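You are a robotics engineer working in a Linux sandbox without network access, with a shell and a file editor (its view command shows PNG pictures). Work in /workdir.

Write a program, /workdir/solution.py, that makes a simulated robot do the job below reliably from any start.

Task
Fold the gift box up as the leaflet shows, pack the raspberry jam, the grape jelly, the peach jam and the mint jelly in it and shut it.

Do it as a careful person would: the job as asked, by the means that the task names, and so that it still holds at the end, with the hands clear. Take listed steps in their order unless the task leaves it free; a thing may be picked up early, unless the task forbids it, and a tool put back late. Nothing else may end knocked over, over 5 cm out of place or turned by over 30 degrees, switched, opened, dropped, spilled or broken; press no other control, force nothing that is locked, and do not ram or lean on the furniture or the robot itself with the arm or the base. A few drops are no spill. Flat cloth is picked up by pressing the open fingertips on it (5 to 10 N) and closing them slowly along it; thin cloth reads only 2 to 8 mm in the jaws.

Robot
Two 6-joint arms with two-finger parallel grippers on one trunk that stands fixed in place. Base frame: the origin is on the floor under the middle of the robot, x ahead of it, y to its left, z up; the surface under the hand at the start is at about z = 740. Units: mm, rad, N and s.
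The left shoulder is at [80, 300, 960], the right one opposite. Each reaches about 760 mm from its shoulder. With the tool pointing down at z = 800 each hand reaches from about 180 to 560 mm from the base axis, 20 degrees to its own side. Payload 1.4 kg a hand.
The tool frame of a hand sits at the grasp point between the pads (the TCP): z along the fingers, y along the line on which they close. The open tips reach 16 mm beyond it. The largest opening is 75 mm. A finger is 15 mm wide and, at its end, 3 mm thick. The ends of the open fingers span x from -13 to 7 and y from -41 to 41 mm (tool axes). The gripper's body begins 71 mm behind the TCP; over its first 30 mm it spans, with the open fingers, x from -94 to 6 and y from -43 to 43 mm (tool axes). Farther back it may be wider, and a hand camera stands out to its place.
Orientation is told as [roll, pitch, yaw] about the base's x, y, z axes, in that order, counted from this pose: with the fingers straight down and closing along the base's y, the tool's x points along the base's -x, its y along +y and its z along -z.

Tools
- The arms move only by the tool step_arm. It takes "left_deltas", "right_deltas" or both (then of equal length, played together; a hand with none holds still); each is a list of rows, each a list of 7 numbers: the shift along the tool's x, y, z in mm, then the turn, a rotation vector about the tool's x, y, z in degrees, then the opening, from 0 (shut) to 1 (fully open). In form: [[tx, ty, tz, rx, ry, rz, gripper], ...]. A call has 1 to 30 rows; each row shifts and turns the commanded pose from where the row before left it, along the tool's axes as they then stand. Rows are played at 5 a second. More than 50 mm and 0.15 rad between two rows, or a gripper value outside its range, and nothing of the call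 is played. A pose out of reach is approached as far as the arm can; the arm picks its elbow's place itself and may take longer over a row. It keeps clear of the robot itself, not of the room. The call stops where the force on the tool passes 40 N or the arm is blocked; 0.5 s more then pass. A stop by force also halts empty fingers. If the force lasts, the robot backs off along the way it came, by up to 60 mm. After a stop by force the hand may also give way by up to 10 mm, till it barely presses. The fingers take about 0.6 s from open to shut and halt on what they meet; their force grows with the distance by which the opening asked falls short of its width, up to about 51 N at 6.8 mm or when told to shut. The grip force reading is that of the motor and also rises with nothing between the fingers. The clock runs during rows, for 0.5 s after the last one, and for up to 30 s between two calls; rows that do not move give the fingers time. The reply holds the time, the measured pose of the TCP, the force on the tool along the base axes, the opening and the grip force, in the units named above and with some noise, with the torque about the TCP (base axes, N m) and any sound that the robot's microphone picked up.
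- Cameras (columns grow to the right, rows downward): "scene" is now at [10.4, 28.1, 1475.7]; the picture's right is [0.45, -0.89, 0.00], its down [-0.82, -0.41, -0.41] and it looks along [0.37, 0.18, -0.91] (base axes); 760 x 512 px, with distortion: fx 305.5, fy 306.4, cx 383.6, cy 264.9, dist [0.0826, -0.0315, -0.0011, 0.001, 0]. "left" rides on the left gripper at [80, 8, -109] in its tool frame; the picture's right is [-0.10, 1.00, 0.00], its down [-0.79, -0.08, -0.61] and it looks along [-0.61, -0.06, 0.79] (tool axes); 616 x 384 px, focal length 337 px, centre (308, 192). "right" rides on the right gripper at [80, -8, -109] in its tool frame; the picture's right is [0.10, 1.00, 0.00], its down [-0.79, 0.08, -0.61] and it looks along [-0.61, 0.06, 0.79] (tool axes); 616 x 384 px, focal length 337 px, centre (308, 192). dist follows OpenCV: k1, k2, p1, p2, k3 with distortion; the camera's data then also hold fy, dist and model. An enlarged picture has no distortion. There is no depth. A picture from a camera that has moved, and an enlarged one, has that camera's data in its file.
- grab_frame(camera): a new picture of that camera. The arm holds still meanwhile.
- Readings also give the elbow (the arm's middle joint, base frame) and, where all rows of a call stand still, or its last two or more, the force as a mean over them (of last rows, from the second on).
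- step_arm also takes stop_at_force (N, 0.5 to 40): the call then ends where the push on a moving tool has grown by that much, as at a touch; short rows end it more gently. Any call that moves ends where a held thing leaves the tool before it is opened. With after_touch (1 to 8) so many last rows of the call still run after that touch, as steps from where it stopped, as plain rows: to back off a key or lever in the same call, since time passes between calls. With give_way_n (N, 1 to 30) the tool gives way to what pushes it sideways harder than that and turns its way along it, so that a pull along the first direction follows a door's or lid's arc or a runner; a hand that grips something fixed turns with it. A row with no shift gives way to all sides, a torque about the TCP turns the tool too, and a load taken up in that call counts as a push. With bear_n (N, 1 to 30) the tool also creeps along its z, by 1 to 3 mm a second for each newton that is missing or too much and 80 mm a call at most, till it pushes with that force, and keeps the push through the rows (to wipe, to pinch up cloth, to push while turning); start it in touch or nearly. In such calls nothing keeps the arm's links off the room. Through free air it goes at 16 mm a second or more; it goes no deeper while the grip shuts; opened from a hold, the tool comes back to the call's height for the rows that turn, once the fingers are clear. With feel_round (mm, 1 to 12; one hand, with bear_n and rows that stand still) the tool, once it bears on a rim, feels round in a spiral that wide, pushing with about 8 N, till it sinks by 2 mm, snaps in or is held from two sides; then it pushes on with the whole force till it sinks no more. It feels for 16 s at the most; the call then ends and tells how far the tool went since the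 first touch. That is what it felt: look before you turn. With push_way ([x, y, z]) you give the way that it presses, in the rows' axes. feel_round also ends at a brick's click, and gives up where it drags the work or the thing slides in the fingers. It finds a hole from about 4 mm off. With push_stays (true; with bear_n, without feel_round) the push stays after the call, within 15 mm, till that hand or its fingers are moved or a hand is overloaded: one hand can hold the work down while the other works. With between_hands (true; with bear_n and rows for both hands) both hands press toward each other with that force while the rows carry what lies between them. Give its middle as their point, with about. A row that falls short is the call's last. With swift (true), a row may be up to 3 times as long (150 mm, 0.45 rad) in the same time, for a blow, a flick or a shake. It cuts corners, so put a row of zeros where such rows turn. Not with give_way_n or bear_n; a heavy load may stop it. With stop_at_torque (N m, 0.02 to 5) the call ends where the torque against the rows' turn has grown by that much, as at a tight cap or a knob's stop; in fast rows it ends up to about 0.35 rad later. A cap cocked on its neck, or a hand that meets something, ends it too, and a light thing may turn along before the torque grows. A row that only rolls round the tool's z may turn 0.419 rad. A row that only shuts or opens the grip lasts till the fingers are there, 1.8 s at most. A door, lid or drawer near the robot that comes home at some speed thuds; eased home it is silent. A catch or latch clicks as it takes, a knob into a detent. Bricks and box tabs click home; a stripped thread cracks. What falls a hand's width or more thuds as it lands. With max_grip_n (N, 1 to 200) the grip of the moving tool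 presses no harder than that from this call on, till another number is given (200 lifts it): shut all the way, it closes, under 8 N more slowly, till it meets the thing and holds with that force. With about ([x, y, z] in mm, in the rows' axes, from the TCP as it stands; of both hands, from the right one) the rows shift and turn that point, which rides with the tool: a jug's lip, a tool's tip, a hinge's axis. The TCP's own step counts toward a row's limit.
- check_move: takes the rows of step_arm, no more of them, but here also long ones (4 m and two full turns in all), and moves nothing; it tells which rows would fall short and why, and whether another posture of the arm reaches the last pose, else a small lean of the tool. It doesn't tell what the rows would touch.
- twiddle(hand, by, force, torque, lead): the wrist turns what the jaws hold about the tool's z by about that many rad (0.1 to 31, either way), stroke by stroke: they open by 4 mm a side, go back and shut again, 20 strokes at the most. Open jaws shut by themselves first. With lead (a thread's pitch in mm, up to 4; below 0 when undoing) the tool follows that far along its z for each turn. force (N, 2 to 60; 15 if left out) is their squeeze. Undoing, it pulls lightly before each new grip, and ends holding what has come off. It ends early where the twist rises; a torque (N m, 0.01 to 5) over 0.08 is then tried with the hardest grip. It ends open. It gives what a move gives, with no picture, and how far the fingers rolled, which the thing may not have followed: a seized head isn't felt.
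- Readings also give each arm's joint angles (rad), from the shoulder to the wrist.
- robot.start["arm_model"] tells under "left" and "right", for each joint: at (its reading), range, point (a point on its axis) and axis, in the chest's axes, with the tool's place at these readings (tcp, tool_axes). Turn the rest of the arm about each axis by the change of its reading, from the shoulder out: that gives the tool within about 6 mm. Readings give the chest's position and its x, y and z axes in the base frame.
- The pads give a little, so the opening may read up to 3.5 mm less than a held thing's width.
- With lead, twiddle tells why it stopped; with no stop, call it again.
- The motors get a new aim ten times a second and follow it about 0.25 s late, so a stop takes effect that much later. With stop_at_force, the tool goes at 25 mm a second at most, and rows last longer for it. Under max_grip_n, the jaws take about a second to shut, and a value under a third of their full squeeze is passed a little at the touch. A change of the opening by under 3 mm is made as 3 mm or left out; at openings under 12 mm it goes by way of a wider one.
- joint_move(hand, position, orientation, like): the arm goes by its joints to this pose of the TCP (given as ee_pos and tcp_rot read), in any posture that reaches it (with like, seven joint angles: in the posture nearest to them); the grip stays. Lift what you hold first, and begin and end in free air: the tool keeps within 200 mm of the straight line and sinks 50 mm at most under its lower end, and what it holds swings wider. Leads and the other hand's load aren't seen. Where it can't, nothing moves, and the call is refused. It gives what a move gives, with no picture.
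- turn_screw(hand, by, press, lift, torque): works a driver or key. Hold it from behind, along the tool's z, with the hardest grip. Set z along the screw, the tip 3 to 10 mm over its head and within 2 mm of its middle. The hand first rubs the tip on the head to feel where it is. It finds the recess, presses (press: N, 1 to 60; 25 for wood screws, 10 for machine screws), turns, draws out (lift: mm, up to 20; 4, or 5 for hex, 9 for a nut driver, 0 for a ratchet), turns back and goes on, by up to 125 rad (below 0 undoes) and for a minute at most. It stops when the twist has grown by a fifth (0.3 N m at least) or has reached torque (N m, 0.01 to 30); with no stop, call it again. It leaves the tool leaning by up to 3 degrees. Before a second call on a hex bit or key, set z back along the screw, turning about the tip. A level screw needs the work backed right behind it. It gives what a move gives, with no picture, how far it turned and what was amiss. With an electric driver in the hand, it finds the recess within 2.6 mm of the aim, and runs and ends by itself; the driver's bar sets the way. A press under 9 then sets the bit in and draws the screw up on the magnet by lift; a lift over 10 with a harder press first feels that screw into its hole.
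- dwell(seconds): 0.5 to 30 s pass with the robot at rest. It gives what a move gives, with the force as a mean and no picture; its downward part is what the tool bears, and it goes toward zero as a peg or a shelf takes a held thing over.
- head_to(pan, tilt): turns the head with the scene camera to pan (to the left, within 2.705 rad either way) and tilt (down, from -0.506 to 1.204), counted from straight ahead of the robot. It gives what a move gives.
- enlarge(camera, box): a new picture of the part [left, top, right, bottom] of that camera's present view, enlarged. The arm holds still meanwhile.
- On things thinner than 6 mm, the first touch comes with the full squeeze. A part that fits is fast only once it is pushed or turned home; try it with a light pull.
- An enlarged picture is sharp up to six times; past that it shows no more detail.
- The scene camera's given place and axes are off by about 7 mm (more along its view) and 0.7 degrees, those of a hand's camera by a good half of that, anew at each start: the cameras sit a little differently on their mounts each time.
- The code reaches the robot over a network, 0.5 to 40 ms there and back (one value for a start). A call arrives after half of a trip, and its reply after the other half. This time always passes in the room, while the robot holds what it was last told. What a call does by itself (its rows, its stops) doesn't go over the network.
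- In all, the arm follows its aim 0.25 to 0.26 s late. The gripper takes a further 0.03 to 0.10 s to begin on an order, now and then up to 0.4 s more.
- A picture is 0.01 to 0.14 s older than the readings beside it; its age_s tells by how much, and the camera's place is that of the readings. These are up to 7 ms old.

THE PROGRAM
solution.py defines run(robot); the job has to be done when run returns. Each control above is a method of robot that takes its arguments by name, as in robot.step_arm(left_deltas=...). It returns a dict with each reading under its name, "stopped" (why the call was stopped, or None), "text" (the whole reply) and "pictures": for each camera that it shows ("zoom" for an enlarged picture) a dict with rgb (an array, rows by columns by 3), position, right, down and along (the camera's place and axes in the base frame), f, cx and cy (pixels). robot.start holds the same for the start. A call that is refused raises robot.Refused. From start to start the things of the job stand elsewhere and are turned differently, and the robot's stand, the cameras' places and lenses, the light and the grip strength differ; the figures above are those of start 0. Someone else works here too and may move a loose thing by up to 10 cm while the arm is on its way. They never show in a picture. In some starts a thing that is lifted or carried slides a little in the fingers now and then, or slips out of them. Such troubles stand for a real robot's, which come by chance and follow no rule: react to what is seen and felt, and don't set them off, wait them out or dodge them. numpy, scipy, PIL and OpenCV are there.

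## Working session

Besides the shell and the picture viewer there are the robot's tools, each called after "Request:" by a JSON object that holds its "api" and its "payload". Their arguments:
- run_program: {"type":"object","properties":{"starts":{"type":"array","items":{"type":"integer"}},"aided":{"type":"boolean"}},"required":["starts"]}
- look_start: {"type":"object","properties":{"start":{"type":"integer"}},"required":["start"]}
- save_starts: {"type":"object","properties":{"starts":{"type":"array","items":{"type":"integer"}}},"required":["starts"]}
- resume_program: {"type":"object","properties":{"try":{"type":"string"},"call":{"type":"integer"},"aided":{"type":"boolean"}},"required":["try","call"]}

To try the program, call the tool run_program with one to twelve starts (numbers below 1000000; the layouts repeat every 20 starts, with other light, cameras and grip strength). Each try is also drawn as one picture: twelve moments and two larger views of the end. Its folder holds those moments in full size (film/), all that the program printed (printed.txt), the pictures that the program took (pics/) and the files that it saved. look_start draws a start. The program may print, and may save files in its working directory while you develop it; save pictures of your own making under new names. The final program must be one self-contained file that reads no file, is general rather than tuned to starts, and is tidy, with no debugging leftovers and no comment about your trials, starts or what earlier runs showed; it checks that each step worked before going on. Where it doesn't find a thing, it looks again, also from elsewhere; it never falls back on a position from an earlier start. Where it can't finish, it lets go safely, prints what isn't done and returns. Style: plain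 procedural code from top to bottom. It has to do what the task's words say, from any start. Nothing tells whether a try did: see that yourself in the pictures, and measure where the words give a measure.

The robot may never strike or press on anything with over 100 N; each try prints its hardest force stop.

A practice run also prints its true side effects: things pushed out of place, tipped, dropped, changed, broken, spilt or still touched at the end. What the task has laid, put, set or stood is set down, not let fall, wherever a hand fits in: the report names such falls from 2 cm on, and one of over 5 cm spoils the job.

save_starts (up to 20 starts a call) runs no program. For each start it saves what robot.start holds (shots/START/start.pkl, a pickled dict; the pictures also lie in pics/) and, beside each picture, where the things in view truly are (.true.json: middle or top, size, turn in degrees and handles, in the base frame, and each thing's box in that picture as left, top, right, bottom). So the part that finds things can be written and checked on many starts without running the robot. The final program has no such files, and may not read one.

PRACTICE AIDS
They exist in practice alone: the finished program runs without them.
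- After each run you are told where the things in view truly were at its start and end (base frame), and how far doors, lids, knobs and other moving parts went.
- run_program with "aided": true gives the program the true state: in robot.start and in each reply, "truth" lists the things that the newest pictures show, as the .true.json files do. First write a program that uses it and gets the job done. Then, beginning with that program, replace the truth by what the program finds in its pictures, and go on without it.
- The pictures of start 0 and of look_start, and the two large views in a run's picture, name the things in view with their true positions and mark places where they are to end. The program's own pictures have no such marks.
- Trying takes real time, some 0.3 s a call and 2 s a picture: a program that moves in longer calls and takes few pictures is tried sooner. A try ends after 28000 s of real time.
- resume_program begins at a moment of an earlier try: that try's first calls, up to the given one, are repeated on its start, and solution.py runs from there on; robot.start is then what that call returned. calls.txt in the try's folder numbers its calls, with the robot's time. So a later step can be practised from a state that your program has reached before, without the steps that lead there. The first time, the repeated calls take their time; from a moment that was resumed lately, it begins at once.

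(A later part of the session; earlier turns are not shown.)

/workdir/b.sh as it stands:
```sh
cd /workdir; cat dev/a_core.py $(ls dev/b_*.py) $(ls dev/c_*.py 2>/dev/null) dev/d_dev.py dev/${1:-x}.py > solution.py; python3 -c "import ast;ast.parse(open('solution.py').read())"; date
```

```bash
cd /workdir && sh b.sh && cat dev/final.py && cat dev/b_vision.py dev/b_wthings.py
```

```text
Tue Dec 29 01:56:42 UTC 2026
import ast, glob, re, symtable, builtins
src = "".join(open(f).read() for f in ["/workdir/dev/a_core.py"] + sorted(glob.glob("/workdir/dev/b_*.py")) + sorted(glob.glob("/workdir/dev/c_*.py")))
DEV = {"st", "log", "snap", "save_state", "tr", "tab", "log_look"}
lines = src.split("\n"); drop = {i for i, l in enumerate(lines) if l.endswith("# dev")}
for n in ast.walk(ast.parse(src)):
    if isinstance(n, ast.Expr) and isinstance(n.value, ast.Call) and getattr(n.value.func, "id", "") in DEV:
        if lines[n.lineno - 1][:n.col_offset].strip() and n.lineno - 1 not in drop: print("INLINE", lines[n.lineno - 1])
        drop |= set(range(n.lineno - 1, n.end_lineno))
out = "\n".join(l for i, l in enumerate(lines) if i not in drop)
head = '''def work_through(steps):
    for index, (_, step) in enumerate(steps):
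'''
assert head in out
out = out.replace(head, '''def run(robot):
    begin(robot)
    for index, (_, step) in enumerate(STEPS):
''').replace("in steps[index:]))", "in STEPS[index:]))")
out = re.sub(r"\n{4,}", "\n\n\n", out).rstrip("\n") + "\n"
open("/workdir/solution.py", "w").write(out)
tree = ast.parse(out)
loads = {n.id for n in ast.walk(tree) if isinstance(n, ast.Name) and isinstance(n.ctx, ast.Load)}
top = symtable.symtable(out, "s", "exec")
defined = {s.get_name() for s in top.get_symbols() if s.is_assigned() or s.is_imported()}
print("unused globals", sorted(defined - loads - {"run"}))
def undefined(t):
    return {s.get_name() for s in t.get_symbols() if s.is_global() and s.is_referenced()} | set().union(*[undefined(c) for c in t.get_children()])
print("undefined", sorted(undefined(top) - defined - set(dir(builtins))))
for f in ast.walk(tree):
    if isinstance(f, ast.FunctionDef):
        st_ = {n.id for n in ast.walk(f) if isinstance(n, ast.Name) and isinstance(n.ctx, ast.Store)} | {a.arg for a in f.args.args}
        ld = {n.id for n in ast.walk(f) if isinstance(n, ast.Name) and isinstance(n.ctx, ast.Load)}
        if st_ - ld - {"_"}: print("unused in", f.name, st_ - ld - {"_"})
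print(len(out.split("\n")), "lines; longest", max(map(len, out.split("\n"))), "; over 130:", sum(len(l) > 130 for l in out.split("\n")))

# ---------------------------------------------------------------- cameras

# The left half of the flat blank's outline, from the thumb notch round to the tuck flap.
HALF_OUTLINE = [
    (-95.8, 0), (-96.6, 4), (-98.8, 7.4), (-102.2, 9.7), (-106.2, 10.5), (-106.2, 121.3), (-104.5, 121.3),
    (-104, 132.5), (-88.8, 157.5), (-48.8, 157.5), (-45, 154), (-43.3, 154), (-43.3, 189.5), (-39.5, 189.5),
    (-36.3, 258.3), (-9, 258.3), (-8, 261.3), (8, 261.3), (9, 258.3), (36.3, 258.3), (39.5, 189.5), (43.3, 189.5),
    (43.3, 154), (45, 154), (48.8, 157.5), (88.8, 157.5), (104, 132.5), (104.5, 121.3), (109, 121.3), (112.5, 131),
    (120, 143.5), (131, 156), (142.5, 168.5), (160.5, 168.5), (180, 113.3), (186.5, 113.3), (186.5, 108), (224, 108),
    (234, 105.5), (241, 99), (244.5, 90), (245, 84)]
OUTLINE = np.array(HALF_OUTLINE + [(x, -y) for x, y in HALF_OUTLINE[:0:-1]], float)
CARD = 3.0
HEAD_TILT = 1.12
TABLE_TINT = np.array([-0.185, 0, -0.235])
TIP_CORNERS = np.array([[6.2, 39.0, TIP_Z], [6.2, -39.0, TIP_Z]])


def along_outline(corners, step):
    """Points spread along a clockwise outline, and the outward direction at each."""
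    points, normals = [], []
    for a, b in zip(corners, np.roll(corners, -1, 0)):
        count = max(1, int(np.linalg.norm(b - a) / step))
        direction = unit(b - a)
        points += [a + (k + 0.5) / count * (b - a) for k in range(count)]
        normals += [[-direction[1], direction[0]]] * count
    return np.array(points), np.array(normals)


def told_pose(picture):
    return pose(nearest_rotation(np.array([picture["right"], picture["down"], picture["along"]]).T), picture["position"])


def project(picture, camera, points):
    """Pixel coordinates (a pixel's middle is at a half) of points, for a camera at that pose."""
    local = carry(inverse(camera), points)
    depth = np.maximum(local[..., 2], 1.0)
    x, y = local[..., 0] / depth, local[..., 1] / depth
    if picture.get("dist") is not None:
        k1, k2, p1, p2, k3 = picture["dist"]
        r = np.minimum(x * x + y * y, 2.6)
        gain = 1 + r * (k1 + r * (k2 + r * k3))
        x, y = x * gain + 2 * p1 * x * y + p2 * (r + 2 * x * x), y * gain + p1 * (r + 2 * y * y) + 2 * p2 * x * y
    return np.stack([picture["cx"] + picture["f"] * x, picture["cy"] + picture.get("fy", picture["f"]) * y], -1)


def on_level(picture, camera, pixels, height):
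    """Where the rays through pixels of an undistorted picture meet a level plane."""
    pixels = np.asarray(pixels, float)
    rays = np.concatenate([(pixels - [picture["cx"], picture["cy"]]) / picture["f"], np.ones_like(pixels[..., :1])], -1)
    rays = rays @ camera[:3, :3].T
    return camera[:3, 3] + rays * (height - camera[2, 3]) / np.minimum(rays[..., 2:], -1e-3)


def sample(image, pixels, outside=0.0):
    return map_coordinates(image, [pixels[..., 1] - 0.5, pixels[..., 0] - 0.5], order=1, cval=outside)


def redness(picture):
    """Positive on card, negative on the green table, near zero on the robot and the walls."""
    rgb = picture["rgb"].astype(np.float32)
    return cv2.GaussianBlur((rgb[..., 0] - rgb[..., 1]) / (rgb.mean(2) + 10), (0, 0), 0.8)


def colour_gains(picture):
    """The gains that take a camera's colour cast out, judged by the greenest thing in its picture, the table."""
    rgb = cv2.blur(picture["rgb"].astype(np.float32), (7, 7)).reshape(-1, 3)
    tints = np.log((rgb + 2) / (rgb[:, 1:2] + 2))[rgb[:, 1] > 0.4 * np.median(rgb[:, 1])]
    table = np.median(tints[tints[:, 0] < np.percentile(tints[:, 0], 4) + 0.05], axis=0)
    return np.exp(np.clip(TABLE_TINT - table, -0.2, 0.2))


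def take_picture(camera, corners=None):
    """A new picture, or an enlarged part of one, without the camera's colour cast."""
    if corners is None:
        picture = note(S.robot.grab_frame(camera=camera))["pictures"][camera]
    else:
        picture = note(S.robot.enlarge(camera=camera, box=corners))["pictures"]["zoom"]
    return {**picture, "rgb": np.uint8(np.clip(picture["rgb"] * S.gains[camera] + 0.5, 0, 255))}


def hand_eye(arm, fit=None):
    fit = arm.fit if fit is None else fit
    return arm.eye @ pose(turn(np.radians(fit[EYE_TURN])), fit[EYE_SHIFT])


def hand_picture(hand):
    """A new picture of a hand's camera, with the camera's true pose under "at"."""
    picture, arm = take_picture(hand), S.arms[hand]
    if arm.eye is None:
        arm.eye = inverse(read_pose(hand)) @ told_pose(picture)
    picture["at"] = tool_now(hand) @ hand_eye(arm)
    return picture


def scene_picture(points=None):
    """A new picture of the head's camera, enlarged round the points if there are any."""
    if points is None:
        S.wide = picture = take_picture("scene")
    else:
        pixels = project(S.wide, S.wide["at"], points)
        size = np.array(S.wide["rgb"].shape[1::-1], float)
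        half = min(max(np.ptp(pixels, axis=0) / size), 1) * size / 2
        middle = np.clip((pixels.min(0) + pixels.max(0)) / 2, half, size - half)
        picture = take_picture("scene", [int(value) for value in np.r_[middle - half, middle + half]])
    picture["at"] = told_pose(picture) @ S.scene_error
    return picture


def turn_head(pan):
    """Turn the head and return the picture from there."""
    note(S.robot.head_to(pan=pan, tilt=HEAD_TILT))
    return scene_picture()


def from_above(picture, image, xs, ys, height):
    """The image redrawn on a level grid: rows along xs, columns along ys."""
    grid = np.stack(np.meshgrid(xs, ys, [height], indexing="ij"), -1)[:, :, 0]
    pixels = (project(picture, picture["at"], grid) - 0.5).astype(np.float32)
    return cv2.remap(image, pixels[..., 0], pixels[..., 1], cv2.INTER_LINEAR)


def spot_blank(picture):
    """Rough pose of the flat blank anywhere on the table."""
    cell = 4.0
    xs, ys = np.arange(-150, 950, cell), np.arange(-750, 750, cell)
    view = np.clip(from_above(picture, redness(picture), xs, ys, TABLE + CARD) / 0.15, -1, 1)
    best = (-1, None)
    for yaw in np.arange(-46, 47, 2.0):
        corners = OUTLINE @ rot_z(yaw)[:2, :2].T / cell + 75
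        inside = cv2.fillPoly(np.zeros((151, 151), np.uint8), [np.int32(corners[:, ::-1] * 16)], 1, shift=4)
        kernel = np.ones((9, 9), np.uint8)
        model = 2.0 * inside - cv2.dilate(inside, kernel) - 0.8 * cv2.erode(inside, kernel)
        score = cv2.matchTemplate(view, model.astype(np.float32), cv2.TM_CCORR) / np.abs(model).sum()
        row, column = np.unravel_index(score.argmax(), score.shape)
        if score.max() > best[0]:
            best = (score.max(), flat_pose(xs[row + 75], ys[column + 75], yaw))
    return best[1]


def nudged(camera, change):
    """The camera turned about itself (300 units a radian) and shifted."""
    return pose(turn(change[:3] / 300) @ camera[:3, :3], camera[:3, 3] + change[3:])


def fit_camera(picture, camera):
    """Pose of the camera in the flat blank's frame, from a guess. Also how sure it is, and the edge points seen."""
    points, normals = along_outline(OUTLINE, 2.0)
    red = redness(picture)
    rgb = picture["rgb"].astype(np.float32)
    near = np.ones((7, 7), np.uint8)
    border = (cv2.dilate(np.uint8((red > 0.08) & (rgb[..., 1] > 1.1 * rgb[..., 2])), near)
              & cv2.dilate(np.uint8(red < -0.08), near)
              & (np.uint8(red > 0) - cv2.erode(np.uint8(red > 0), np.ones((3, 3), np.uint8))))
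    pixels = np.argwhere(border)[::4, ::-1] + 0.5
    if len(pixels) < 30:
        return camera, np.zeros((6, 6)), 0
    tree, change = cKDTree(points), np.zeros(6)

    def on_blank(change):
        return on_level(picture, nudged(camera, change), pixels, 2.0)[:, :2]

    for reach in (20, 20, 14, 10, 10, 7, 5, 4, 3, 2, 2, 1, 1):
        distance, index = tree.query(on_blank(change))
        close = distance < 3 * reach + 2
        change = least_squares(
            lambda c: np.r_[((on_blank(c) - points[index]) * normals[index]).sum(1)[close], 0.05 * c],
            change, loss="cauchy", f_scale=reach / 1.5, max_nfev=6).x
    for reach in (6, 5):
        camera = nudged(camera, change)
        facing = ((camera[:2, 3] - points) * normals).sum(1) > 0
        edge = np.c_[points, np.where(facing, 0, CARD)]
        spots = project(picture, camera, edge)
        run = project(picture, camera, edge + np.c_[normals[:, 1], -normals[:, 0], np.zeros(len(edge))]) - spots
        across = unit(np.c_[run[:, 1], -run[:, 0]] + 1e-9)
        steps = np.arange(-reach, reach + 0.01, 0.25)
        probes = spots[:, None] + steps[:, None] * across[:, None]
        colour, profile = sample(red, probes), sample(rgb[..., 1] - rgb[..., 0], probes)
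        seen = (colour[:, :4].mean(1) > 0.08) & (colour[:, -4:].mean(1) < -0.08)
        low, high = profile[:, :4].mean(1, keepdims=True), profile[:, -4:].mean(1, keepdims=True)
        found = spots + across * (reach + 0.125 - 0.25 * np.clip((profile - low) / (high - low + 1e-6), 0, 1).sum(1))[:, None]
        result = least_squares(
            lambda c: np.r_[((project(picture, nudged(camera, c), edge) - found) * across).sum(1)[seen], 0.02 * c],
            np.zeros(6), loss="cauchy", f_scale=0.5)
        change = result.x
    return nudged(camera, change), result.jac.T @ result.jac / 4, int((np.abs(result.fun[:-6]) < 1).sum())


def find_fingertips(picture, eye):
    """Pixels of the open fingers' outer corners, or None where they don't stand out."""
    found = []
    for u, v in project(picture, eye, TIP_CORNERS):
        left, top = int(u - 35), int(v - 35)
        patch = picture["rgb"][top:top + 80, left:left + 70, 1].astype(np.float32)
        patch = cv2.GaussianBlur(cv2.resize(patch, None, fx=4, fy=4, interpolation=cv2.INTER_CUBIC), (0, 0), 1.5)
        _, labels = cv2.connectedComponents(np.uint8(patch < (np.percentile(patch[-60:], 15) + np.median(patch[:40])) / 2))
        rows, columns = np.nonzero(labels == np.bincount(labels[-1], minlength=2)[1:].argmax() + 1)
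        if len(rows) < 1500 or rows.min() < 8:
            return None
        found.append([left + (columns[rows < rows.min() + 8].mean() + 0.5) / 4, top + rows.min() / 4])
    return np.array(found)


# ---------------------------------------------------------------- calibration

def refit_arm(arm):
    """Fit the arm's errors to the views that its camera has had of the blank and of its own fingertips."""
    def misses(fit):
        parts = [(fit - USUAL) / SPREAD]
        eye = hand_eye(arm, fit)
        for joints, torques, seen, weight in arm.views:
            camera = true_pose(arm, joints, fit, torques) @ eye
            parts.append(weight @ np.r_[300 * rotvec(camera[:3, :3] @ seen[:3, :3].T), camera[:3, 3] - seen[:3, 3]])
        if arm.tips:
            parts.append((project(arm.lens, eye, TIP_CORNERS) - np.median(arm.tips, axis=0)).ravel() / 0.5)
        return np.concatenate(parts)

    arm.fit = least_squares(misses, arm.fit, x_scale=SPREAD, loss="soft_l1", f_scale=2.0, max_nfev=12).x


def view_blank(hand):
    """Add a view of the flat blank to the hand's calibration, if it shows enough of its edge."""
    arm = S.arms[hand]
    picture = hand_picture(hand)
    camera, sureness, count = fit_camera(picture, inverse(S.box) @ picture["at"])
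    tips = find_fingertips(picture, hand_eye(arm, USUAL))
    if tips is not None:
        arm.lens, arm.tips = picture, arm.tips + [tips]
    if count < 120:
        return
    to_room = np.kron(np.eye(2), S.box[:3, :3])
    doubt = to_room @ np.linalg.inv(sureness) @ to_room.T + np.diag([0.5, 0.5, 0.5, 0.6, 0.6, 0.6]) ** 2
    joints = read_joints(hand)
    arm.views.append((joints, weight_torques(arm, joints), S.box @ camera, np.linalg.cholesky(np.linalg.inv(doubt)).T))
    refit_arm(arm)
    arm.aim = true_pose(arm, arm.joints)
    log(hand, "view", count, tips is not None)


def viewing_pose(hand, yaw, lean_x, lean_y, spot, height):
    """A pose at that height from which the hand's camera sees the spot of the box just above its fingertips."""
    side = SIDE[hand]
    axes = rot_x(side * lean_x) @ rot_y(lean_y) @ rot_z(side * yaw) @ DOWN
    ray, eye = axes @ unit([-0.45, 0, 0.89]), axes @ [80, 0, -109]
    target = carry(S.box, [spot[0], side * spot[1], 0])
    return pose(axes, target - ray * (height + eye[2]) / -ray[2] - eye)


VIEWS = [(0, 0, 0, (40, 90), 210), (-60, 0, 0, (40, 90), 160), (-100, -10, 0, (20, 130), 130),
         (-45, 15, -25, (20, 110), 130), (0, -40, 0, (0, 130), 130), (40, 0, 15, (40, 120), 130),
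         (0, 0, -10, (60, 140), 110), (-80, -25, 15, (-30, 90), 130), (-20, 0, 0, (-20, -60), 150)]


def park_pose(hand):
    return pose(rot_z(-20 * SIDE[hand]) @ DOWN, [230, 450 * SIDE[hand], 960])


def park(*hands):
    targets = {hand: park_pose(hand) for hand in hands if apart(S.arms[hand].aim, park_pose(hand))[0] > 30}
    if targets:
        fly(targets, FULL_GAP)


def blank_picture():
    return scene_picture(carry(S.box, [[x, y, 0] for x in (-125, 265) for y in (-280, 280)]))


def find_blank():
    """Find the flat blank with the head's camera. Returns the picture and that camera's pose in the blank's frame."""
    for pan in (0.0, 0.4, -0.4):
        S.box = spot_blank(turn_head(pan))
        picture = blank_picture()
        camera, _, count = fit_camera(picture, inverse(S.box) @ picture["at"])
        if count > 300:
            seen = picture["at"] @ inverse(camera)
            S.box = flat_pose(seen[0, 3], seen[1, 3], yaw_of(seen))
            log("blank", S.box[:2, 3], yaw_of(S.box), count)
            return picture, camera
    raise Trouble("the flat box isn't to be seen")


def survey():
    """Find the blank and trim the pose of the head's camera by it, since it lies on the table."""
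    S.gains = {camera: colour_gains(S.robot.start["pictures"][camera]) for camera in ("scene", *HANDS)}
    park(*HANDS)
    S.scene_error = np.eye(4)
    picture, camera = find_blank()
    S.scene_error = inverse(picture["at"]) @ S.box @ camera
    picture = turn_head(0.0)
    S.leaflet = spot_leaflet(picture)
    S.drawings = S.leaflet[sample(redness(picture), project(picture, picture["at"], S.leaflet)) > 0.12]
    log("leaflet", S.leaflet[S.leaflet[:, 2] < 741][[0, -1], :2].tolist() if len(S.leaflet) else None)
    find_jars()


def calibrate(views):
    """Show the flat blank to both hands' cameras. If it was moved meanwhile, those views are taken again."""
    for _ in range(3):
        before, kept = S.box, {hand: (list(arm.views), arm.fit) for hand, arm in S.arms.items()}
        for hand, arm in S.arms.items():
            for view in views:
                targets = [viewing_pose(hand, *view[:3], spot, view[4]) for spot in (view[3], (20, 190), (150, 130))]
                targets = [target for target in targets if reach(hand, target)[1] > 0 and target[0, 3] > 190]
                if targets:
                    fly({hand: targets[0]}, FULL_GAP)
                    view_blank(hand)
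            park(hand)
        find_blank()
        if max(apart(before, S.box) / np.array([2, 0.5])) < 1 and all(len(arm.views) > 2 for arm in S.arms.values()):
            return
        for hand, arm in S.arms.items():
            arm.views, arm.fit = kept[hand]
            take_stock(hand)
    raise Trouble("the hands' cameras didn't get a steady view of the flat box")


# ---------------------------------------------------------------- the jars and the leaflet in pictures

JAR_HEIGHT = 42.0
JAR_WIDTH = 43.0
# The colour of the ring on each jar's lid, as a share of its label's white.
FLAVOURS = {"raspberry jam": (0.57, 0.17, 0.15), "grape jelly": (0.28, 0.15, 0.17),
            "peach jam": (0.89, 0.58, 0.25), "mint jelly": (0.34, 0.52, 0.23)}


def circle(radius, count=24):
    angles = np.linspace(0, 2 * np.pi, count, endpoint=False)
    return np.reshape(radius, (-1, 1)) * np.c_[np.cos(angles), np.sin(angles), np.zeros(count)]


def colours_at(picture, points):
    pixels = project(picture, picture["at"], points)
    return np.stack([sample(picture["rgb"][..., k].astype(np.float32), pixels) for k in range(3)], -1)


def in_box(place):
    x, y, _ = carry(inverse(S.box), [*place, TABLE])
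    return "back" in S.locked and abs(x) < 45 and abs(y) < 125


def read_lid(picture, place):
    """The middle of a lid near this place and its ring's colour, or None: a white label in a ring in a gold rim."""
    white = np.percentile(colours_at(picture, place + circle(11)), 75, axis=0) + 1
    radii = np.arange(19.5, 10, -0.25)
    pale = colours_at(picture, place + np.array([circle(radius) for radius in radii]))[..., 2] > 0.6 * white[2]
    edge = radii[(pale[:-4] & pale[2:-2] & pale[4:]).argmax(0)]
    edge = np.where(np.abs(edge - np.median(edge)) < 2.5, edge, np.median(edge))
    ring, *rims = (colours_at(picture, place + circle(edge + beyond)) / white for beyond in (1.8, 3.3, 4.5))
    golden = np.mean(np.any([(rim[:, 0] > rim[:, 2] + 0.1) & (rim[:, 1] > rim[:, 2] + 0.03) for rim in rims], axis=0))
    if VERBOSE: log("lid", place[:2], "gold %.2f edge %.1f" % (golden, np.median(edge)), (100 * np.median(ring, axis=0)).round(), white)  # dev
    if golden < 0.65 or np.mean(ring[:, 2] < 0.55) < 0.8 or not 12.5 < np.median(edge) < 17.5:
        return None
    return tuple((place + 2 * circle(edge).mean(0))[:2]), np.median(ring, axis=0)


def spot_discs(picture, middle, size, height=TABLE + JAR_HEIGHT):
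    """The places of pale discs as large as a lid's label, within a square of the table.

    They are matched as a whole with the writing rubbed out and, since the rim may glare, also by their edge alone.
    """
    xs, ys = (np.arange(centre - size, centre + size, 1.0) for centre in middle)
    view = from_above(picture, picture["rgb"].min(2).astype(np.float32), xs, ys, height)
    plain = cv2.morphologyEx(view, cv2.MORPH_CLOSE, cv2.getStructuringElement(cv2.MORPH_ELLIPSE, (5, 5)))
    radius = np.hypot(*np.mgrid[-21:22, -21:22]).astype(np.float32)
    model = np.where(radius < 21, np.clip(15.3 - radius, 0, 1) - 0.5, 0)
    whole = cv2.matchTemplate(plain, model, cv2.TM_CCOEFF_NORMED)
    edge = cv2.matchTemplate(view, model, cv2.TM_CCOEFF_NORMED, mask=np.uint8((radius > 9) & (radius < 20)))
    score = cv2.GaussianBlur(np.fmax(whole, np.where(edge < 1, edge - 0.1, 0)), (0, 0), 0.7)
    peaks = np.argwhere((score > 0.55) & (score == cv2.dilate(score, np.ones((25, 25), np.uint8))) & (plain[21:-21, 21:-21] > 20))
    return [np.array([xs[row + 21], ys[column + 21], height]) for row, column in peaks]


def spot_lids(picture, *square):
    """The jars that stand within a square of the table, as {flavour: (x, y)}."""
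    lids = [lid for lid in (read_lid(picture, place) for place in spot_discs(picture, *square)) if lid]
    costs = np.array([[np.linalg.norm(ring - colour) for colour in FLAVOURS.values()] for _, ring in lids]).reshape(-1, 4)
    return {list(FLAVOURS)[flavour]: lids[lid][0] for lid, flavour in zip(*linear_sum_assignment(costs))}


def lying_match(picture, gold, strange, jar):
    """How well a fallen jar (x, y, z, heading and dip of its lid) explains a picture: a gold band at one end of a body."""
    axis = rot_z(jar[3]) @ rot_y(jar[4])[:, 0]
    across = unit(np.cross(picture["at"][:3, 3] - jar[:3], axis))
    facing = np.cross(axis, across)

    def mean(image, alongs, radius=JAR_WIDTH / 2, angles=(-1.1, -0.7, -0.25, 0.25, 0.7, 1.1)):
        points = [jar[:3] + along * axis + radius * (np.cos(angle) * facing + np.sin(angle) * across)
                  for along in alongs for angle in angles]
        return sample(image, project(picture, picture["at"], points)).mean()

    return (mean(gold, (13, 16, 19)) - 0.6 * mean(gold, (-6, 8, 24)) + 0.6 * mean(strange, (-12, -6, 0, 6), 17)
            - 0.3 * mean(strange, (-10, 0, 16), 26, (-1.57, 1.57)))


def tints_of(rgb):
    """The logarithms of red and of blue over green."""
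    return np.log((rgb[..., ::2] + 4) / (rgb[..., 1:2] + 4))


def spot_lying(picture, middle, size):
    """A jar on its side or its lid, within a square of the green table, as (x, y, heading and dip of its lid), or None."""
    tints = tints_of(cv2.GaussianBlur(picture["rgb"].astype(np.float32), (0, 0), 0.5))
    gold = np.clip((-tints[..., 1] - 0.42) / 0.2, 0, 1) * np.clip((0.3 - np.abs(tints[..., 0] - 0.12)) / 0.1, 0, 1)
    xs, ys = (np.arange(centre - size, centre + size, 2.0) for centre in middle)
    view = cv2.GaussianBlur(from_above(picture, gold, xs, ys, TABLE + 36), (0, 0), 2.5)
    best = (0.85, None)
    for row, column in np.argwhere((view > 0.15) & (view == cv2.dilate(view, np.ones((15, 15), np.uint8)))):
        spot = np.array([xs[row], ys[column], TABLE + JAR_WIDTH / 2])
        ground = np.median(tints_of(colours_at(picture, spot + circle(55))), axis=0)
        if ground[0] > -0.1 or any(np.linalg.norm(spot[:2] - place) < 32 for place in S.jars.values()):
            continue
        strange = np.clip((np.linalg.norm(tints - ground, axis=2) - 0.08) / 0.12, 0, 1).astype(np.float32)
        merit = partial(lying_match, picture, gold, strange)
        seeds = sorted((np.r_[spot - 16 * rot_z(heading)[:, 0], heading, 0] for heading in range(0, 360, 15)), key=merit)
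        away = unit((spot - picture["at"][:3, 3]) * [1, 1, 0])
        for seed in seeds[-3:] + [max((np.r_[spot + far * away, 0, 90] for far in range(10, 90, 5)), key=merit)]:
            jar = climb(merit, seed, np.diag([1, 1, 0, 3, 0])[[0, 1, 3]], (4, 2, 1))
            best = max(best, (merit(jar), tuple(jar[[0, 1, 3, 4]])), key=lambda pair: pair[0])
    return best[1]


def missing_jars():
    return [name for name in FLAVOURS if name not in S.jars and name not in S.packed]


def find_jars():
    """Look for the jars that aren't packed yet; if one is missing, also with the head turned and the hands elsewhere.

    A lid where a hand has just found no standing jar may belong to one that lies facing the camera.
    """
    missed, S.missed, S.jars, S.lying = S.missed, None, {}, None
    for pan in (0.0, 0.45, -0.45):
        if pan:
            fly({hand: pose(DOWN, [300, 270 * SIDE[hand], 980]) for hand in HANDS}, FULL_GAP)
            turn_head(pan)
        pictures = {side: scene_picture([[x, side * y, TABLE + 40] for x in (170, 740) for y in (-40, 640)]) for side in (1, -1)}
        for side, picture in pictures.items():
            for name, place in spot_lids(picture, (450, side * 330), 400).items():
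                fallen = missed and np.linalg.norm(np.subtract(place, missed)) < 25 and spot_lying(picture, place, 70)
                if not (name in S.packed or in_box(place) or fallen):
                    S.jars.setdefault(name, place)
        for side, picture in pictures.items():
            if missing_jars() and not S.lying:
                S.lying = spot_lying(picture, (450, side * 330), 400)
        if S.lying or not missing_jars():
            break
    if pan:
        park(*HANDS)
        turn_head(0.0)
    log("jars", {name[0]: v3(place) for name, place in S.jars.items()}, S.lying and v3(S.lying))


def spot_leaflet(picture):
    """Points on the leaflet, which leans back on its stand behind the blank; none if it isn't seen."""
    xs, ys = np.arange(S.box[0, 3] + 200, S.box[0, 3] + 480, 3.0), np.arange(-520, 700, 3.0)
    rgb = from_above(picture, picture["rgb"], xs, ys, TABLE + 3).astype(np.float32)
    pale = rgb.min(2) > np.maximum(0.75 * rgb.max(2), 0.62 * np.percentile(rgb.min(2), 97))
    _, labels, stats, _ = cv2.connectedComponentsWithStats(cv2.morphologyEx(np.uint8(pale), cv2.MORPH_CLOSE, np.ones((3, 3))))
    green = from_above(picture, redness(picture), xs, ys, TABLE) < -0.08
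    sheet = (stats[labels, cv2.CC_STAT_AREA] > 600) & (labels > 0)
    rows = sheet.argmax(0)
    columns = np.nonzero((rows > 4) & green[rows - 4, np.arange(len(ys))])[0]
    foot, best = np.c_[xs[rows[columns]], ys[columns]], np.zeros((0, 2))
    for slope in np.arange(-0.35, 0.36, 0.02):
        offsets = foot[:, 0] - slope * foot[:, 1]
        agree = (np.abs(offsets[:, None] - offsets) < 4) & (np.abs(foot[:, 1:] - foot[:, 1]) < 430)
        if len(foot) and agree.sum(1).max() > len(best):
            best = foot[agree[agree.sum(1).argmax()]]
    if len(best) < 40:
        return np.zeros((0, 3))
    slope, offset = np.polyfit(best[:, 1], best[:, 0], 1)
    low, high = np.percentile(best[:, 1], [1, 99])
    return np.array([[offset + slope * y + 0.5 * up, y - slope * 0.5 * up, TABLE + 0.86 * up]
                     for y in np.arange(min(low, high - 430), max(high, low + 430) + 1, 15) for up in range(0, 305, 15)])
```

```bash
cd /workdir && cat dev/c_0box.py dev/c_0look.py dev/c_1way.py
```

```text
# ---------------------------------------------------------------- the box

def mirrored(half):
    return half + [(x, -y) for x, y in half[::-1]]


def spread_over(outline, step=12):
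    """Points on the flat blank along an outline and inside it."""
    corners = np.array(outline, np.float32)
    xs, ys = (np.arange(low + step / 2, high, step) for low, high in zip(corners.min(0), corners.max(0)))
    inside = [(x, y) for x in xs for y in ys if cv2.pointPolygonTest(corners, (float(x), float(y)), False) > 0]
    points = np.vstack([along_outline(corners, step)[0], corners, *inside])
    return np.c_[points, np.full(len(points), CARD / 2)]


def make_panels():
    """Each panel's parent, a point and the axis of its crease, and its outline on the flat blank."""
    notch = [(-95.8, 0.1), (-96.6, 4), (-98.8, 7.4), (-102.2, 9.7), (-106.2, 10.5)]
    corner = [(185.8, 108), (224, 108), (234, 105.5), (241, 99), (244.5, 90), (245, 84)]
    panels = {
        "floor": (None, (41.5, 0), (0, 1), mirrored([(-41.5, 123.3), (41.5, 123.3)])),
        "front": ("floor", (-41.5, 0), (0, 1), mirrored(notch + [(-106.2, 120), (-41.5, 120)])),
        "back": ("floor", (41.5, 0), (0, -1), mirrored([(41.5, 120), (106.2, 120)])),
        "lid": ("back", (106.2, 0), (0, -1), mirrored([(106.2, 112), (185.8, 112)])),
        "tuck": ("lid", (185.8, 0), (0, -1), mirrored(corner))}
    ear = [(45, 120), (45, 154), (48.8, 157.5), (88.8, 157.5), (104, 132.5), (104.5, 120)]
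    wing = [(109, 112), (109, 121.3), (112.5, 131), (120, 143.5), (131, 156), (142.5, 168.5), (160.5, 168.5), (180, 113.3),
            (180, 112)]
    inner = [(39.5, 195.1), (36.3, 258.3), (9, 258.3), (8, 261.3)]
    for hand, side in SIDE.items():
        for name, parent, crease, outline in (
                ("front ear", "front", 120, [(-x, y) for x, y in ear]),
                ("back ear", "back", 120, ear),
                ("wing", "lid", 112, wing),
                ("outer", "floor", 123.3, [(-43.3, 123.3), (-43.3, 188.3), (43.3, 188.3), (43.3, 123.3)]),
                ("top", hand + " outer", 188.3, [(-39.5, 188.3), (-39.5, 195.1), (39.5, 195.1), (39.5, 188.3)]),
                ("inner", hand + " top", 195.1, inner + [(-x, y) for x, y in inner[::-1]])):
            panels[hand + " " + name] = (parent, (0, side * crease), (side, 0), [(x, side * y) for x, y in outline])
    return {name: SimpleNamespace(parent=parent, point=np.r_[point, CARD / 2], axis=np.r_[axis, 0.0],
                                  outline=np.array(outline, float), grid=spread_over(outline))
            for name, (parent, point, axis, outline) in panels.items()}


PANELS = make_panels()


def panel_frames(angles):
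    """For each panel, the pose that takes its points from the flat blank to the box folded by these angles."""
    frames = {None: np.eye(4)}
    for name, panel in PANELS.items():
        axes = turn(panel.axis * np.radians(angles.get(name, 0)))
        frames[name] = frames[panel.parent] @ pose(axes, panel.point - axes @ panel.point)
    return frames


def tool_axes(yaw=0, lean_y=0, lean_x=0):
    """Fingers down, turned by yaw, then leant so that the tips point toward the box's +y and +x by these angles."""
    return rot_x(lean_y) @ rot_y(-lean_x) @ rot_z(yaw) @ DOWN


def at(axes, place, point=TIP):
    """The pose with these axes that puts a point of the tool at a place, all in the box's frame."""
    return S.box @ pose(axes, np.asarray(place, float) - axes @ np.asarray(point, float))


# ---------------------------------------------------------------- the box in pictures

MAP_MIDDLE = 270


def make_blank_map():
    """The flat blank with a pixel to the mm: which panel lies there, or -1."""
    chart = np.full((2 * MAP_MIDDLE, 2 * MAP_MIDDLE), -1, np.int32)
    for index, panel in enumerate(PANELS.values()):
        cv2.fillPoly(chart, [np.int32((panel.outline[:, ::-1] + MAP_MIDDLE) * 16)], index, shift=4)
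    return chart


BLANK_MAP = make_blank_map()


def panel_at(points):
    cells = np.clip(points[..., :2] + MAP_MIDDLE + 0.5, 0, 2 * MAP_MIDDLE - 1).astype(int)
    return BLANK_MAP[cells[..., 0], cells[..., 1]]


def make_cut_edges():
    """Points along the blank's cut edges, the outward direction at each, and the panel it belongs to."""
    rows = []
    for index, panel in enumerate(PANELS.values()):
        points, normals = along_outline(panel.outline, 3.0)
        normals = normals * -np.sign(cv2.contourArea(np.float32(panel.outline), True))
        rows += [[*point, CARD / 2, *normal, 0, index] for point, normal in zip(points, normals) if panel_at(point + normal) < 0]
    rows = np.array(rows)
    return rows[:, :3], rows[:, 3:6], rows[:, 6].astype(int)


CUTS, CUT_NORMALS, CUT_PANELS = make_cut_edges()
FACES = [(index, np.c_[panel.outline, np.full(len(panel.outline), z)])
         for index, panel in enumerate(PANELS.values()) for z in (0, CARD)]
FACE_CORNERS = np.vstack([corners for _, corners in FACES])
FACE_PANELS = np.concatenate([[index] * len(corners) for index, corners in FACES])
FACE_ENDS = np.cumsum([len(corners) for _, corners in FACES])[:-1]


def box_clues(picture):
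    """How much each pixel looks like card, and like one of its cut edges, where the flutes show as dashes.

    The card that is drawn on the leaflet doesn't count, and off the table it has to be redder than the wooden floor.
    """
    rgb = cv2.GaussianBlur(picture["rgb"].astype(np.float32), (0, 0), 0.6)
    red = redness(picture)
    white = (rgb[..., 2] > 0.8 * rgb[..., 0]) & (red > -0.06)
    dy, dx = np.gradient(np.log(rgb[..., 0] + 15))
    xx, xy, yy = (cv2.GaussianBlur(product, (0, 0), 1.3) for product in (dx * dx, dx * dy, dy * dy))
    dashes = np.minimum(np.sqrt(np.maximum((xx + yy) / 2 - np.hypot((xx - yy) / 2, xy), 0)) / 0.1, 1)
    dashes[cv2.morphologyEx(cv2.erode(np.uint8(white), np.ones((3, 3))), cv2.MORPH_DILATE, np.ones((13, 13))) > 0] = 0.15
    most = np.ones(red.shape, np.float32)
    for u, v in np.clip(project(picture, picture["at"], S.drawings), -1e4, 1e4):
        cv2.circle(most, (int(u), int(v)), int(picture["f"] / 50), 0, -1)
    table = cv2.morphologyEx(np.uint8(red < -0.1), cv2.MORPH_OPEN, np.ones((5, 5)))
    if table.any():
        cv2.fillConvexPoly(table, cv2.convexHull(cv2.findNonZero(table)), 1)
    card = np.where(table, (red + 0.03) / 0.12, np.maximum((red - 0.125) / 0.05, -0.6))
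    return np.where(white, -1, np.clip(card, -1, most)).astype(np.float32), dashes


def box_match(picture, clues, place, angles):
    """How well the box, placed (x, y, yaw) and folded like that, explains a picture: by its outline and its cut edges."""
    card, dashes = clues
    frames = flat_pose(*place) @ np.array(list(panel_frames(angles).values())[1:])
    axes, origins, camera = frames[:, :3, :3], frames[:, :3, 3], picture["at"]
    corners = np.einsum("nij,nj->ni", axes[FACE_PANELS], FACE_CORNERS) + origins[FACE_PANELS]
    shape = np.zeros(card.shape, np.uint8)
    for face in np.split(np.int32((project(picture, camera, corners) - 0.5) * 16), FACE_ENDS):
        cv2.fillPoly(shape, [face], 1, shift=4)
    points = np.einsum("nij,nj->ni", axes[CUT_PANELS], CUTS) + origins[CUT_PANELS]
    rays = unit(camera[:3, 3] - points)
    facing = (np.einsum("nij,nj->ni", axes[CUT_PANELS], CUT_NORMALS) * rays).sum(1)
    points, rays, facing = (values[facing > 0.3] for values in (points, rays, facing))
    starts, ways = (points - origins[:, None]) @ axes, rays @ axes
    lengths = (CARD / 2 - starts[..., 2]) / (ways[..., 2] + 1e-9)
    hidden = ((panel_at(starts + lengths[..., None] * ways) == np.arange(len(PANELS))[:, None]) & (lengths > 2)).any(0)
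    edges = (facing * (sample(dashes, project(picture, camera, points)) - 0.2))[~hidden].sum()
    pixel = np.linalg.norm(camera[:3, 3] - origins[0]) / picture["f"]
    return cv2.mean(card, shape)[0] * cv2.countNonZero(shape) * pixel ** 2 + 40 * edges


def climb(merit, values, ways, steps):
    """Raise the merit by going one way at a time, in ever smaller steps."""
    best = merit(values)
    for step in steps:
        for _ in range(6):
            before = best
            for way in ways:
                for change in (step * way, -step * way):
                    while (score := merit(values + change)) > best:
                        values, best = values + change, score
            if best == before:
                break
    return values


def fit_box(picture, names):
    """The box's place and angles in a picture. The named creases may stand anyhow, the others about as last known."""
    clues = box_clues(picture)
    free = [name for name in PANELS if name not in ("floor", *S.locked)
            and (name in names or S.angles.get(name, 0) > 5 or name == "lid" and "back" in S.locked)]
    known = np.array([*S.box[:2, 3], yaw_of(S.box)] + [S.angles.get(name, 0) for name in free])
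    doubt = np.array([0, 0, 0] + [0.3 if name in names else 2.0 for name in free])
    unit_ways = dict(zip(["x", "y", "yaw"] + free, np.eye(len(known))))
    slide = [unit_ways["x"], unit_ways["y"], 0.3 * unit_ways["yaw"]]
    x, front, back = (unit_ways.get(name, np.zeros(len(known))) for name in ("x", "front", "back"))
    together = [x - 0.9 * front, x + 0.33 * back, x - 0.9 * front + 0.33 * back, back - 0.7 * front - 0.5 * x]
    ways = slide + ([] if "back" in S.locked else together) + [1.5 * unit_ways[name] for name in free]

    def angles_of(values):
        angles = dict(zip(free, values[3:]), **S.locked)
        for hand in HANDS:
            if angles.get(hand + " outer", 0) > 78:
                angles.update({hand + " top": 83, hand + " inner": 97})
        return {**angles, "floor": angles["back"] if 0 < angles.get("back", 0) < 45 else 0}

    def merit(values):
        return (box_match(picture, clues, values[:3], angles_of(values)) - doubt @ np.abs(values - known)
                - 100 * np.clip(-values[3:], 0, None).sum())

    results = []
    for seed in (None, 50, 12)[:3 if names else 1]:
        values = np.where([seed is not None and name in names for name in unit_ways], seed or 0, known)
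        for steps in ((24, 8, 3), (2,)):
            values = climb(merit, values, slide, steps)
            for name in (name for name in (*names, "front", "back", "lid", "tuck") if name in free):
                way = unit_ways[name]
                values = max([values] + [values + (angle - values @ way) * way for angle in np.arange(0, 126, 2.5)], key=merit)
            values = climb(merit, values, ways, (2, 1))
        results.append(values)
    values = climb(merit, max(results, key=merit), ways, (0.4,))
    return flat_pose(*values[:3]), angles_of(values)


def box_points(angles=None):
    """Points all over the box, in the room's frame."""
    frames = panel_frames(S.angles if angles is None else angles)
    return np.vstack([carry(S.box @ frames[name], panel.grid) for name, panel in PANELS.items()])


def look(*names):
    """Park the hands and see where the box is and how it is folded."""
    park(*HANDS)
    for _ in range(3):
        points = np.vstack([box_points(), box_points({**S.angles, **dict.fromkeys(names, 0)})])
        picture = scene_picture(np.vstack([points + [35, 35, 0], points - [35, 35, 0]]))
        guess = (S.box, dict(S.angles))  # dev
        before, (S.box, S.angles) = S.box, fit_box(picture, names)
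        log_look(picture, guess, names)  # dev
        if apart(before, S.box)[0] < 25:
            return


# ---------------------------------------------------------------- ways through free air

# The hand as balls (x, y, z, radius in the tool's frame); a finger's y counts from its pad.
HAND_BALLS = np.array([[-20, 20, -72, 30], [-20, -20, -72, 30], [-68, 20, -72, 30], [-68, -20, -72, 30],
                       [-44, 0, -115, 34], [-44, 0, -160, 40], [80, 0, -120, 28], [30, 0, -126, 14]], float)
FINGER_BALLS = np.array([[0, 1, 10, 8], [-6, 3, -6, 13], [-14, 5, -24, 20], [-22, 9, -46, 26], [-62, 10, -52, 24]], float)
HAND_CORNERS = np.array([[x, side * y, z] for side in (1, -1) for x, y, z in (
    (0, 41, 16), (6, 63, -71), (-72, 63, -71), (84, 8, -109))], float)
PLATE_FRONT, PLATE_SIDE, PLATE_TOP = 162.0, 385.0, 864.0
SHOULDER_ROOM = 115.0
MARGIN = 22.0
DETOURS = [None, (0, 0), (50, 0), (0, 90), (110, 0), (50, 90), (180, 0), (110, 90), (0, 180), (110, 180)]


def arm_balls(hand, frame, gap, joints):
    """Middles and radii of balls that cover the hand, the wrist and the forearm."""
    tool, points, axes = chain(S.arms[hand], joints)
    finger = FINGER_BALLS + [0, gap / 2, 0, 0]
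    balls = np.vstack([HAND_BALLS, finger, finger * [1, -1, 1, 1]])
    limb = [points[4] - 40 * axes[4], points[4], *np.linspace(points[3], points[2], 6)]
    return (np.vstack([carry(frame, balls[:, :3]), carry(frame @ inverse(tool), limb)]),
            np.r_[balls[:, 3], 38, 40, [44] * 6])


def obstacles(but=None):
    """Points on the leaflet, on the box and on the jars that stand outside it, but for one."""
    points = [[0, 0, 0], S.leaflet]
    if S.box is not None:
        points.append(box_points())
    points += [circle(JAR_WIDTH / 2, 12) + [x, y, TABLE + z]
               for name, (x, y) in S.jars.items() if name != but for z in (20, JAR_HEIGHT)]
    return np.vstack(points)


def trunk_room(hand, joints):
    """How far the hand is from its own shoulder and from the plate that the arms stand on, as the robot itself reckons it."""
    tool, points, _ = chain(S.arms[hand], joints)
    corners = carry(tool, HAND_CORNERS)
    plate = np.max([corners[:, 0] - PLATE_FRONT, np.abs(corners[:, 1]) - PLATE_SIDE, corners[:, 2] - PLATE_TOP], axis=0)
    return min(plate.min(), np.linalg.norm(corners - points[1], axis=1).min() - SHOULDER_ROOM)


def ease(hand, joints):
    """How far (rad) the arm is from its limits, its elbow from straight or folded up, and its hand from the trunk."""
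    limits = S.arms[hand].limits
    return min(*(joints - limits[:, 0]), *(limits[:, 1] - joints), joints[2] - 0.35, 2.5 - joints[2], trunk_room(hand, joints) / 150)


def reach(hand, frame):
    """The joints for a pose, and their ease, which is negative where the arm can't get there."""
    joints, miss = joints_for(S.arms[hand], frame, S.arms[hand].zero * [0, 1, 1, 1, 1, 0])
    return joints, ease(hand, joints) - miss / 10


def detour(hand, target, way):
    """Poses to the target, a row apart: straight, or by way of points that lie higher and farther out."""
    arm = S.arms[hand]
    start, end = arm.aim[:3, 3], target[:3, 3]
    final = reach(hand, target)[0]
    shares = np.linspace(0, 1, 13)[:, None]
    axes = [true_pose(arm, joints)[:3, :3] for joints in arm.joints + shares * (final - arm.joints)]
    axes[0], axes[-1] = arm.aim[:3, :3], target[:3, :3]
    places = start + shares * (end - start)
    if way is not None:
        places = places + [0, SIDE[hand] * way[1], 0]
        places[:, 2] = max(start[2], end[2]) + way[0]
    fine = [arm.aim] + [pose(*pair) for pair in zip(axes, places)] + [target]
    lengths = np.cumsum([0] + [max(np.divide(apart(a, b), (42, 7.5))) + 1e-9 for a, b in zip(fine, fine[1:])])
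    marks = np.interp(np.linspace(0, lengths[-1], int(lengths[-1]) + 2)[1:-1], lengths, np.arange(len(fine)))
    return [between(fine[int(mark)], fine[int(mark) + 1], mark % 1) for mark in marks] + [target]


def swing(hand, target, gap, things):
    """Rows along the shortest of a few ways that keeps clear of the things, or else along the clearest."""
    arm, best = S.arms[hand], (np.inf, None)
    for way in DETOURS:
        frames, joints, cost = detour(hand, target, way), arm.joints, 0.0
        for frame in frames[:-1]:
            joints, miss = joints_for(arm, frame, joints)
            middles, radii = arm_balls(hand, frame, max(gap, arm.gap), joints)
            if arm.load:
                middles, radii = np.vstack([middles, carry(frame, TIP)]), np.r_[radii, 36]
            room = np.minimum(things.query(middles)[0], middles[:, 2] - TABLE) - radii
            cost += max(MARGIN - room.min(), 0) ** 2 + 20 * max(miss - 1, 0) + 2000 * max(-ease(hand, joints), 0)
        best = min(best, (cost + 8 * len(frames), frames), key=lambda pair: pair[0])
        if cost < 30:
            break
    if best[0] - 8 * len(best[1]) > 400: log("tight way", hand, best[0], len(best[1]))  # dev
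    return [(frame, gap, np.zeros(6)) for frame in best[1]]


def fly(targets, gap=None):
    """Take hands through free air to their targets {hand: pose}."""
    paths = {}
    for hand, target in targets.items():
        points = [obstacles()]
        if other(hand) not in targets:
            middles, radii = arm_balls(other(hand), tool_now(other(hand)), FULL_GAP, read_joints(other(hand)))
            points += [middles + radii[:, None] * way for way in np.vstack([np.eye(3), -np.eye(3)])]
        paths[hand] = swing(hand, target, S.arms[hand].gap if gap is None else gap, cKDTree(np.vstack(points)))
    play(paths)
    for hand in targets:
        if apart(S.arms[hand].sent, read_pose(hand))[0] > 4:
            take_stock(hand)
            go(hand, targets[hand])


def put_back(hand):
    """Lower the jar that a hand still holds onto the place where it was taken from."""
    here, grip = tool_now(hand, True), S.arms[hand].taken_from
    go(hand, here, to(raised(here, max(TABLE + 120 - here[2, 3], 0)), pace=12))
    fly({hand: raised(grip, 60)})
    go(hand, to(raised(grip, 6), pace=15), to(raised(grip, -2), pace=4))


def way_out(hand, here):
    """A pose back along the fingers or, where the arm can't get there, more upward."""
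    ways = [raised(backed(here, back), up) for back, up in ((70, 0), (45, 25), (20, 50), (0, 60))]
    return max(ways, key=lambda frame: min(reach(hand, frame)[1], 0))


def let_go():
    """Stand jars down, drop all pushes, open the hands a little, draw them back along their fingers and park them."""
    for hand, arm in S.arms.items():
        if arm.load and gap_now(hand) > 30:
            with suppress(Trouble):
                put_back(hand)
        arm.load = None
    low = {hand: tool_now(hand, True) for hand in HANDS if tool_now(hand)[2, 3] < TABLE + 205}
    for stage in range(3 if low else 0):
        stations = {hand: (to(here), to(gap=min(gap_now(hand) + 20, FULL_GAP)), to(way_out(hand, here), pace=12))[stage]
                    for hand, here in low.items()}
        with suppress(Trouble):
            play({hand: line(hand, [station, to()]) for hand, station in stations.items()}, **({"max_grip_n": 200} if stage == 2 else {}))
    for hand in HANDS:
        with suppress(Trouble):
            park(hand)
```

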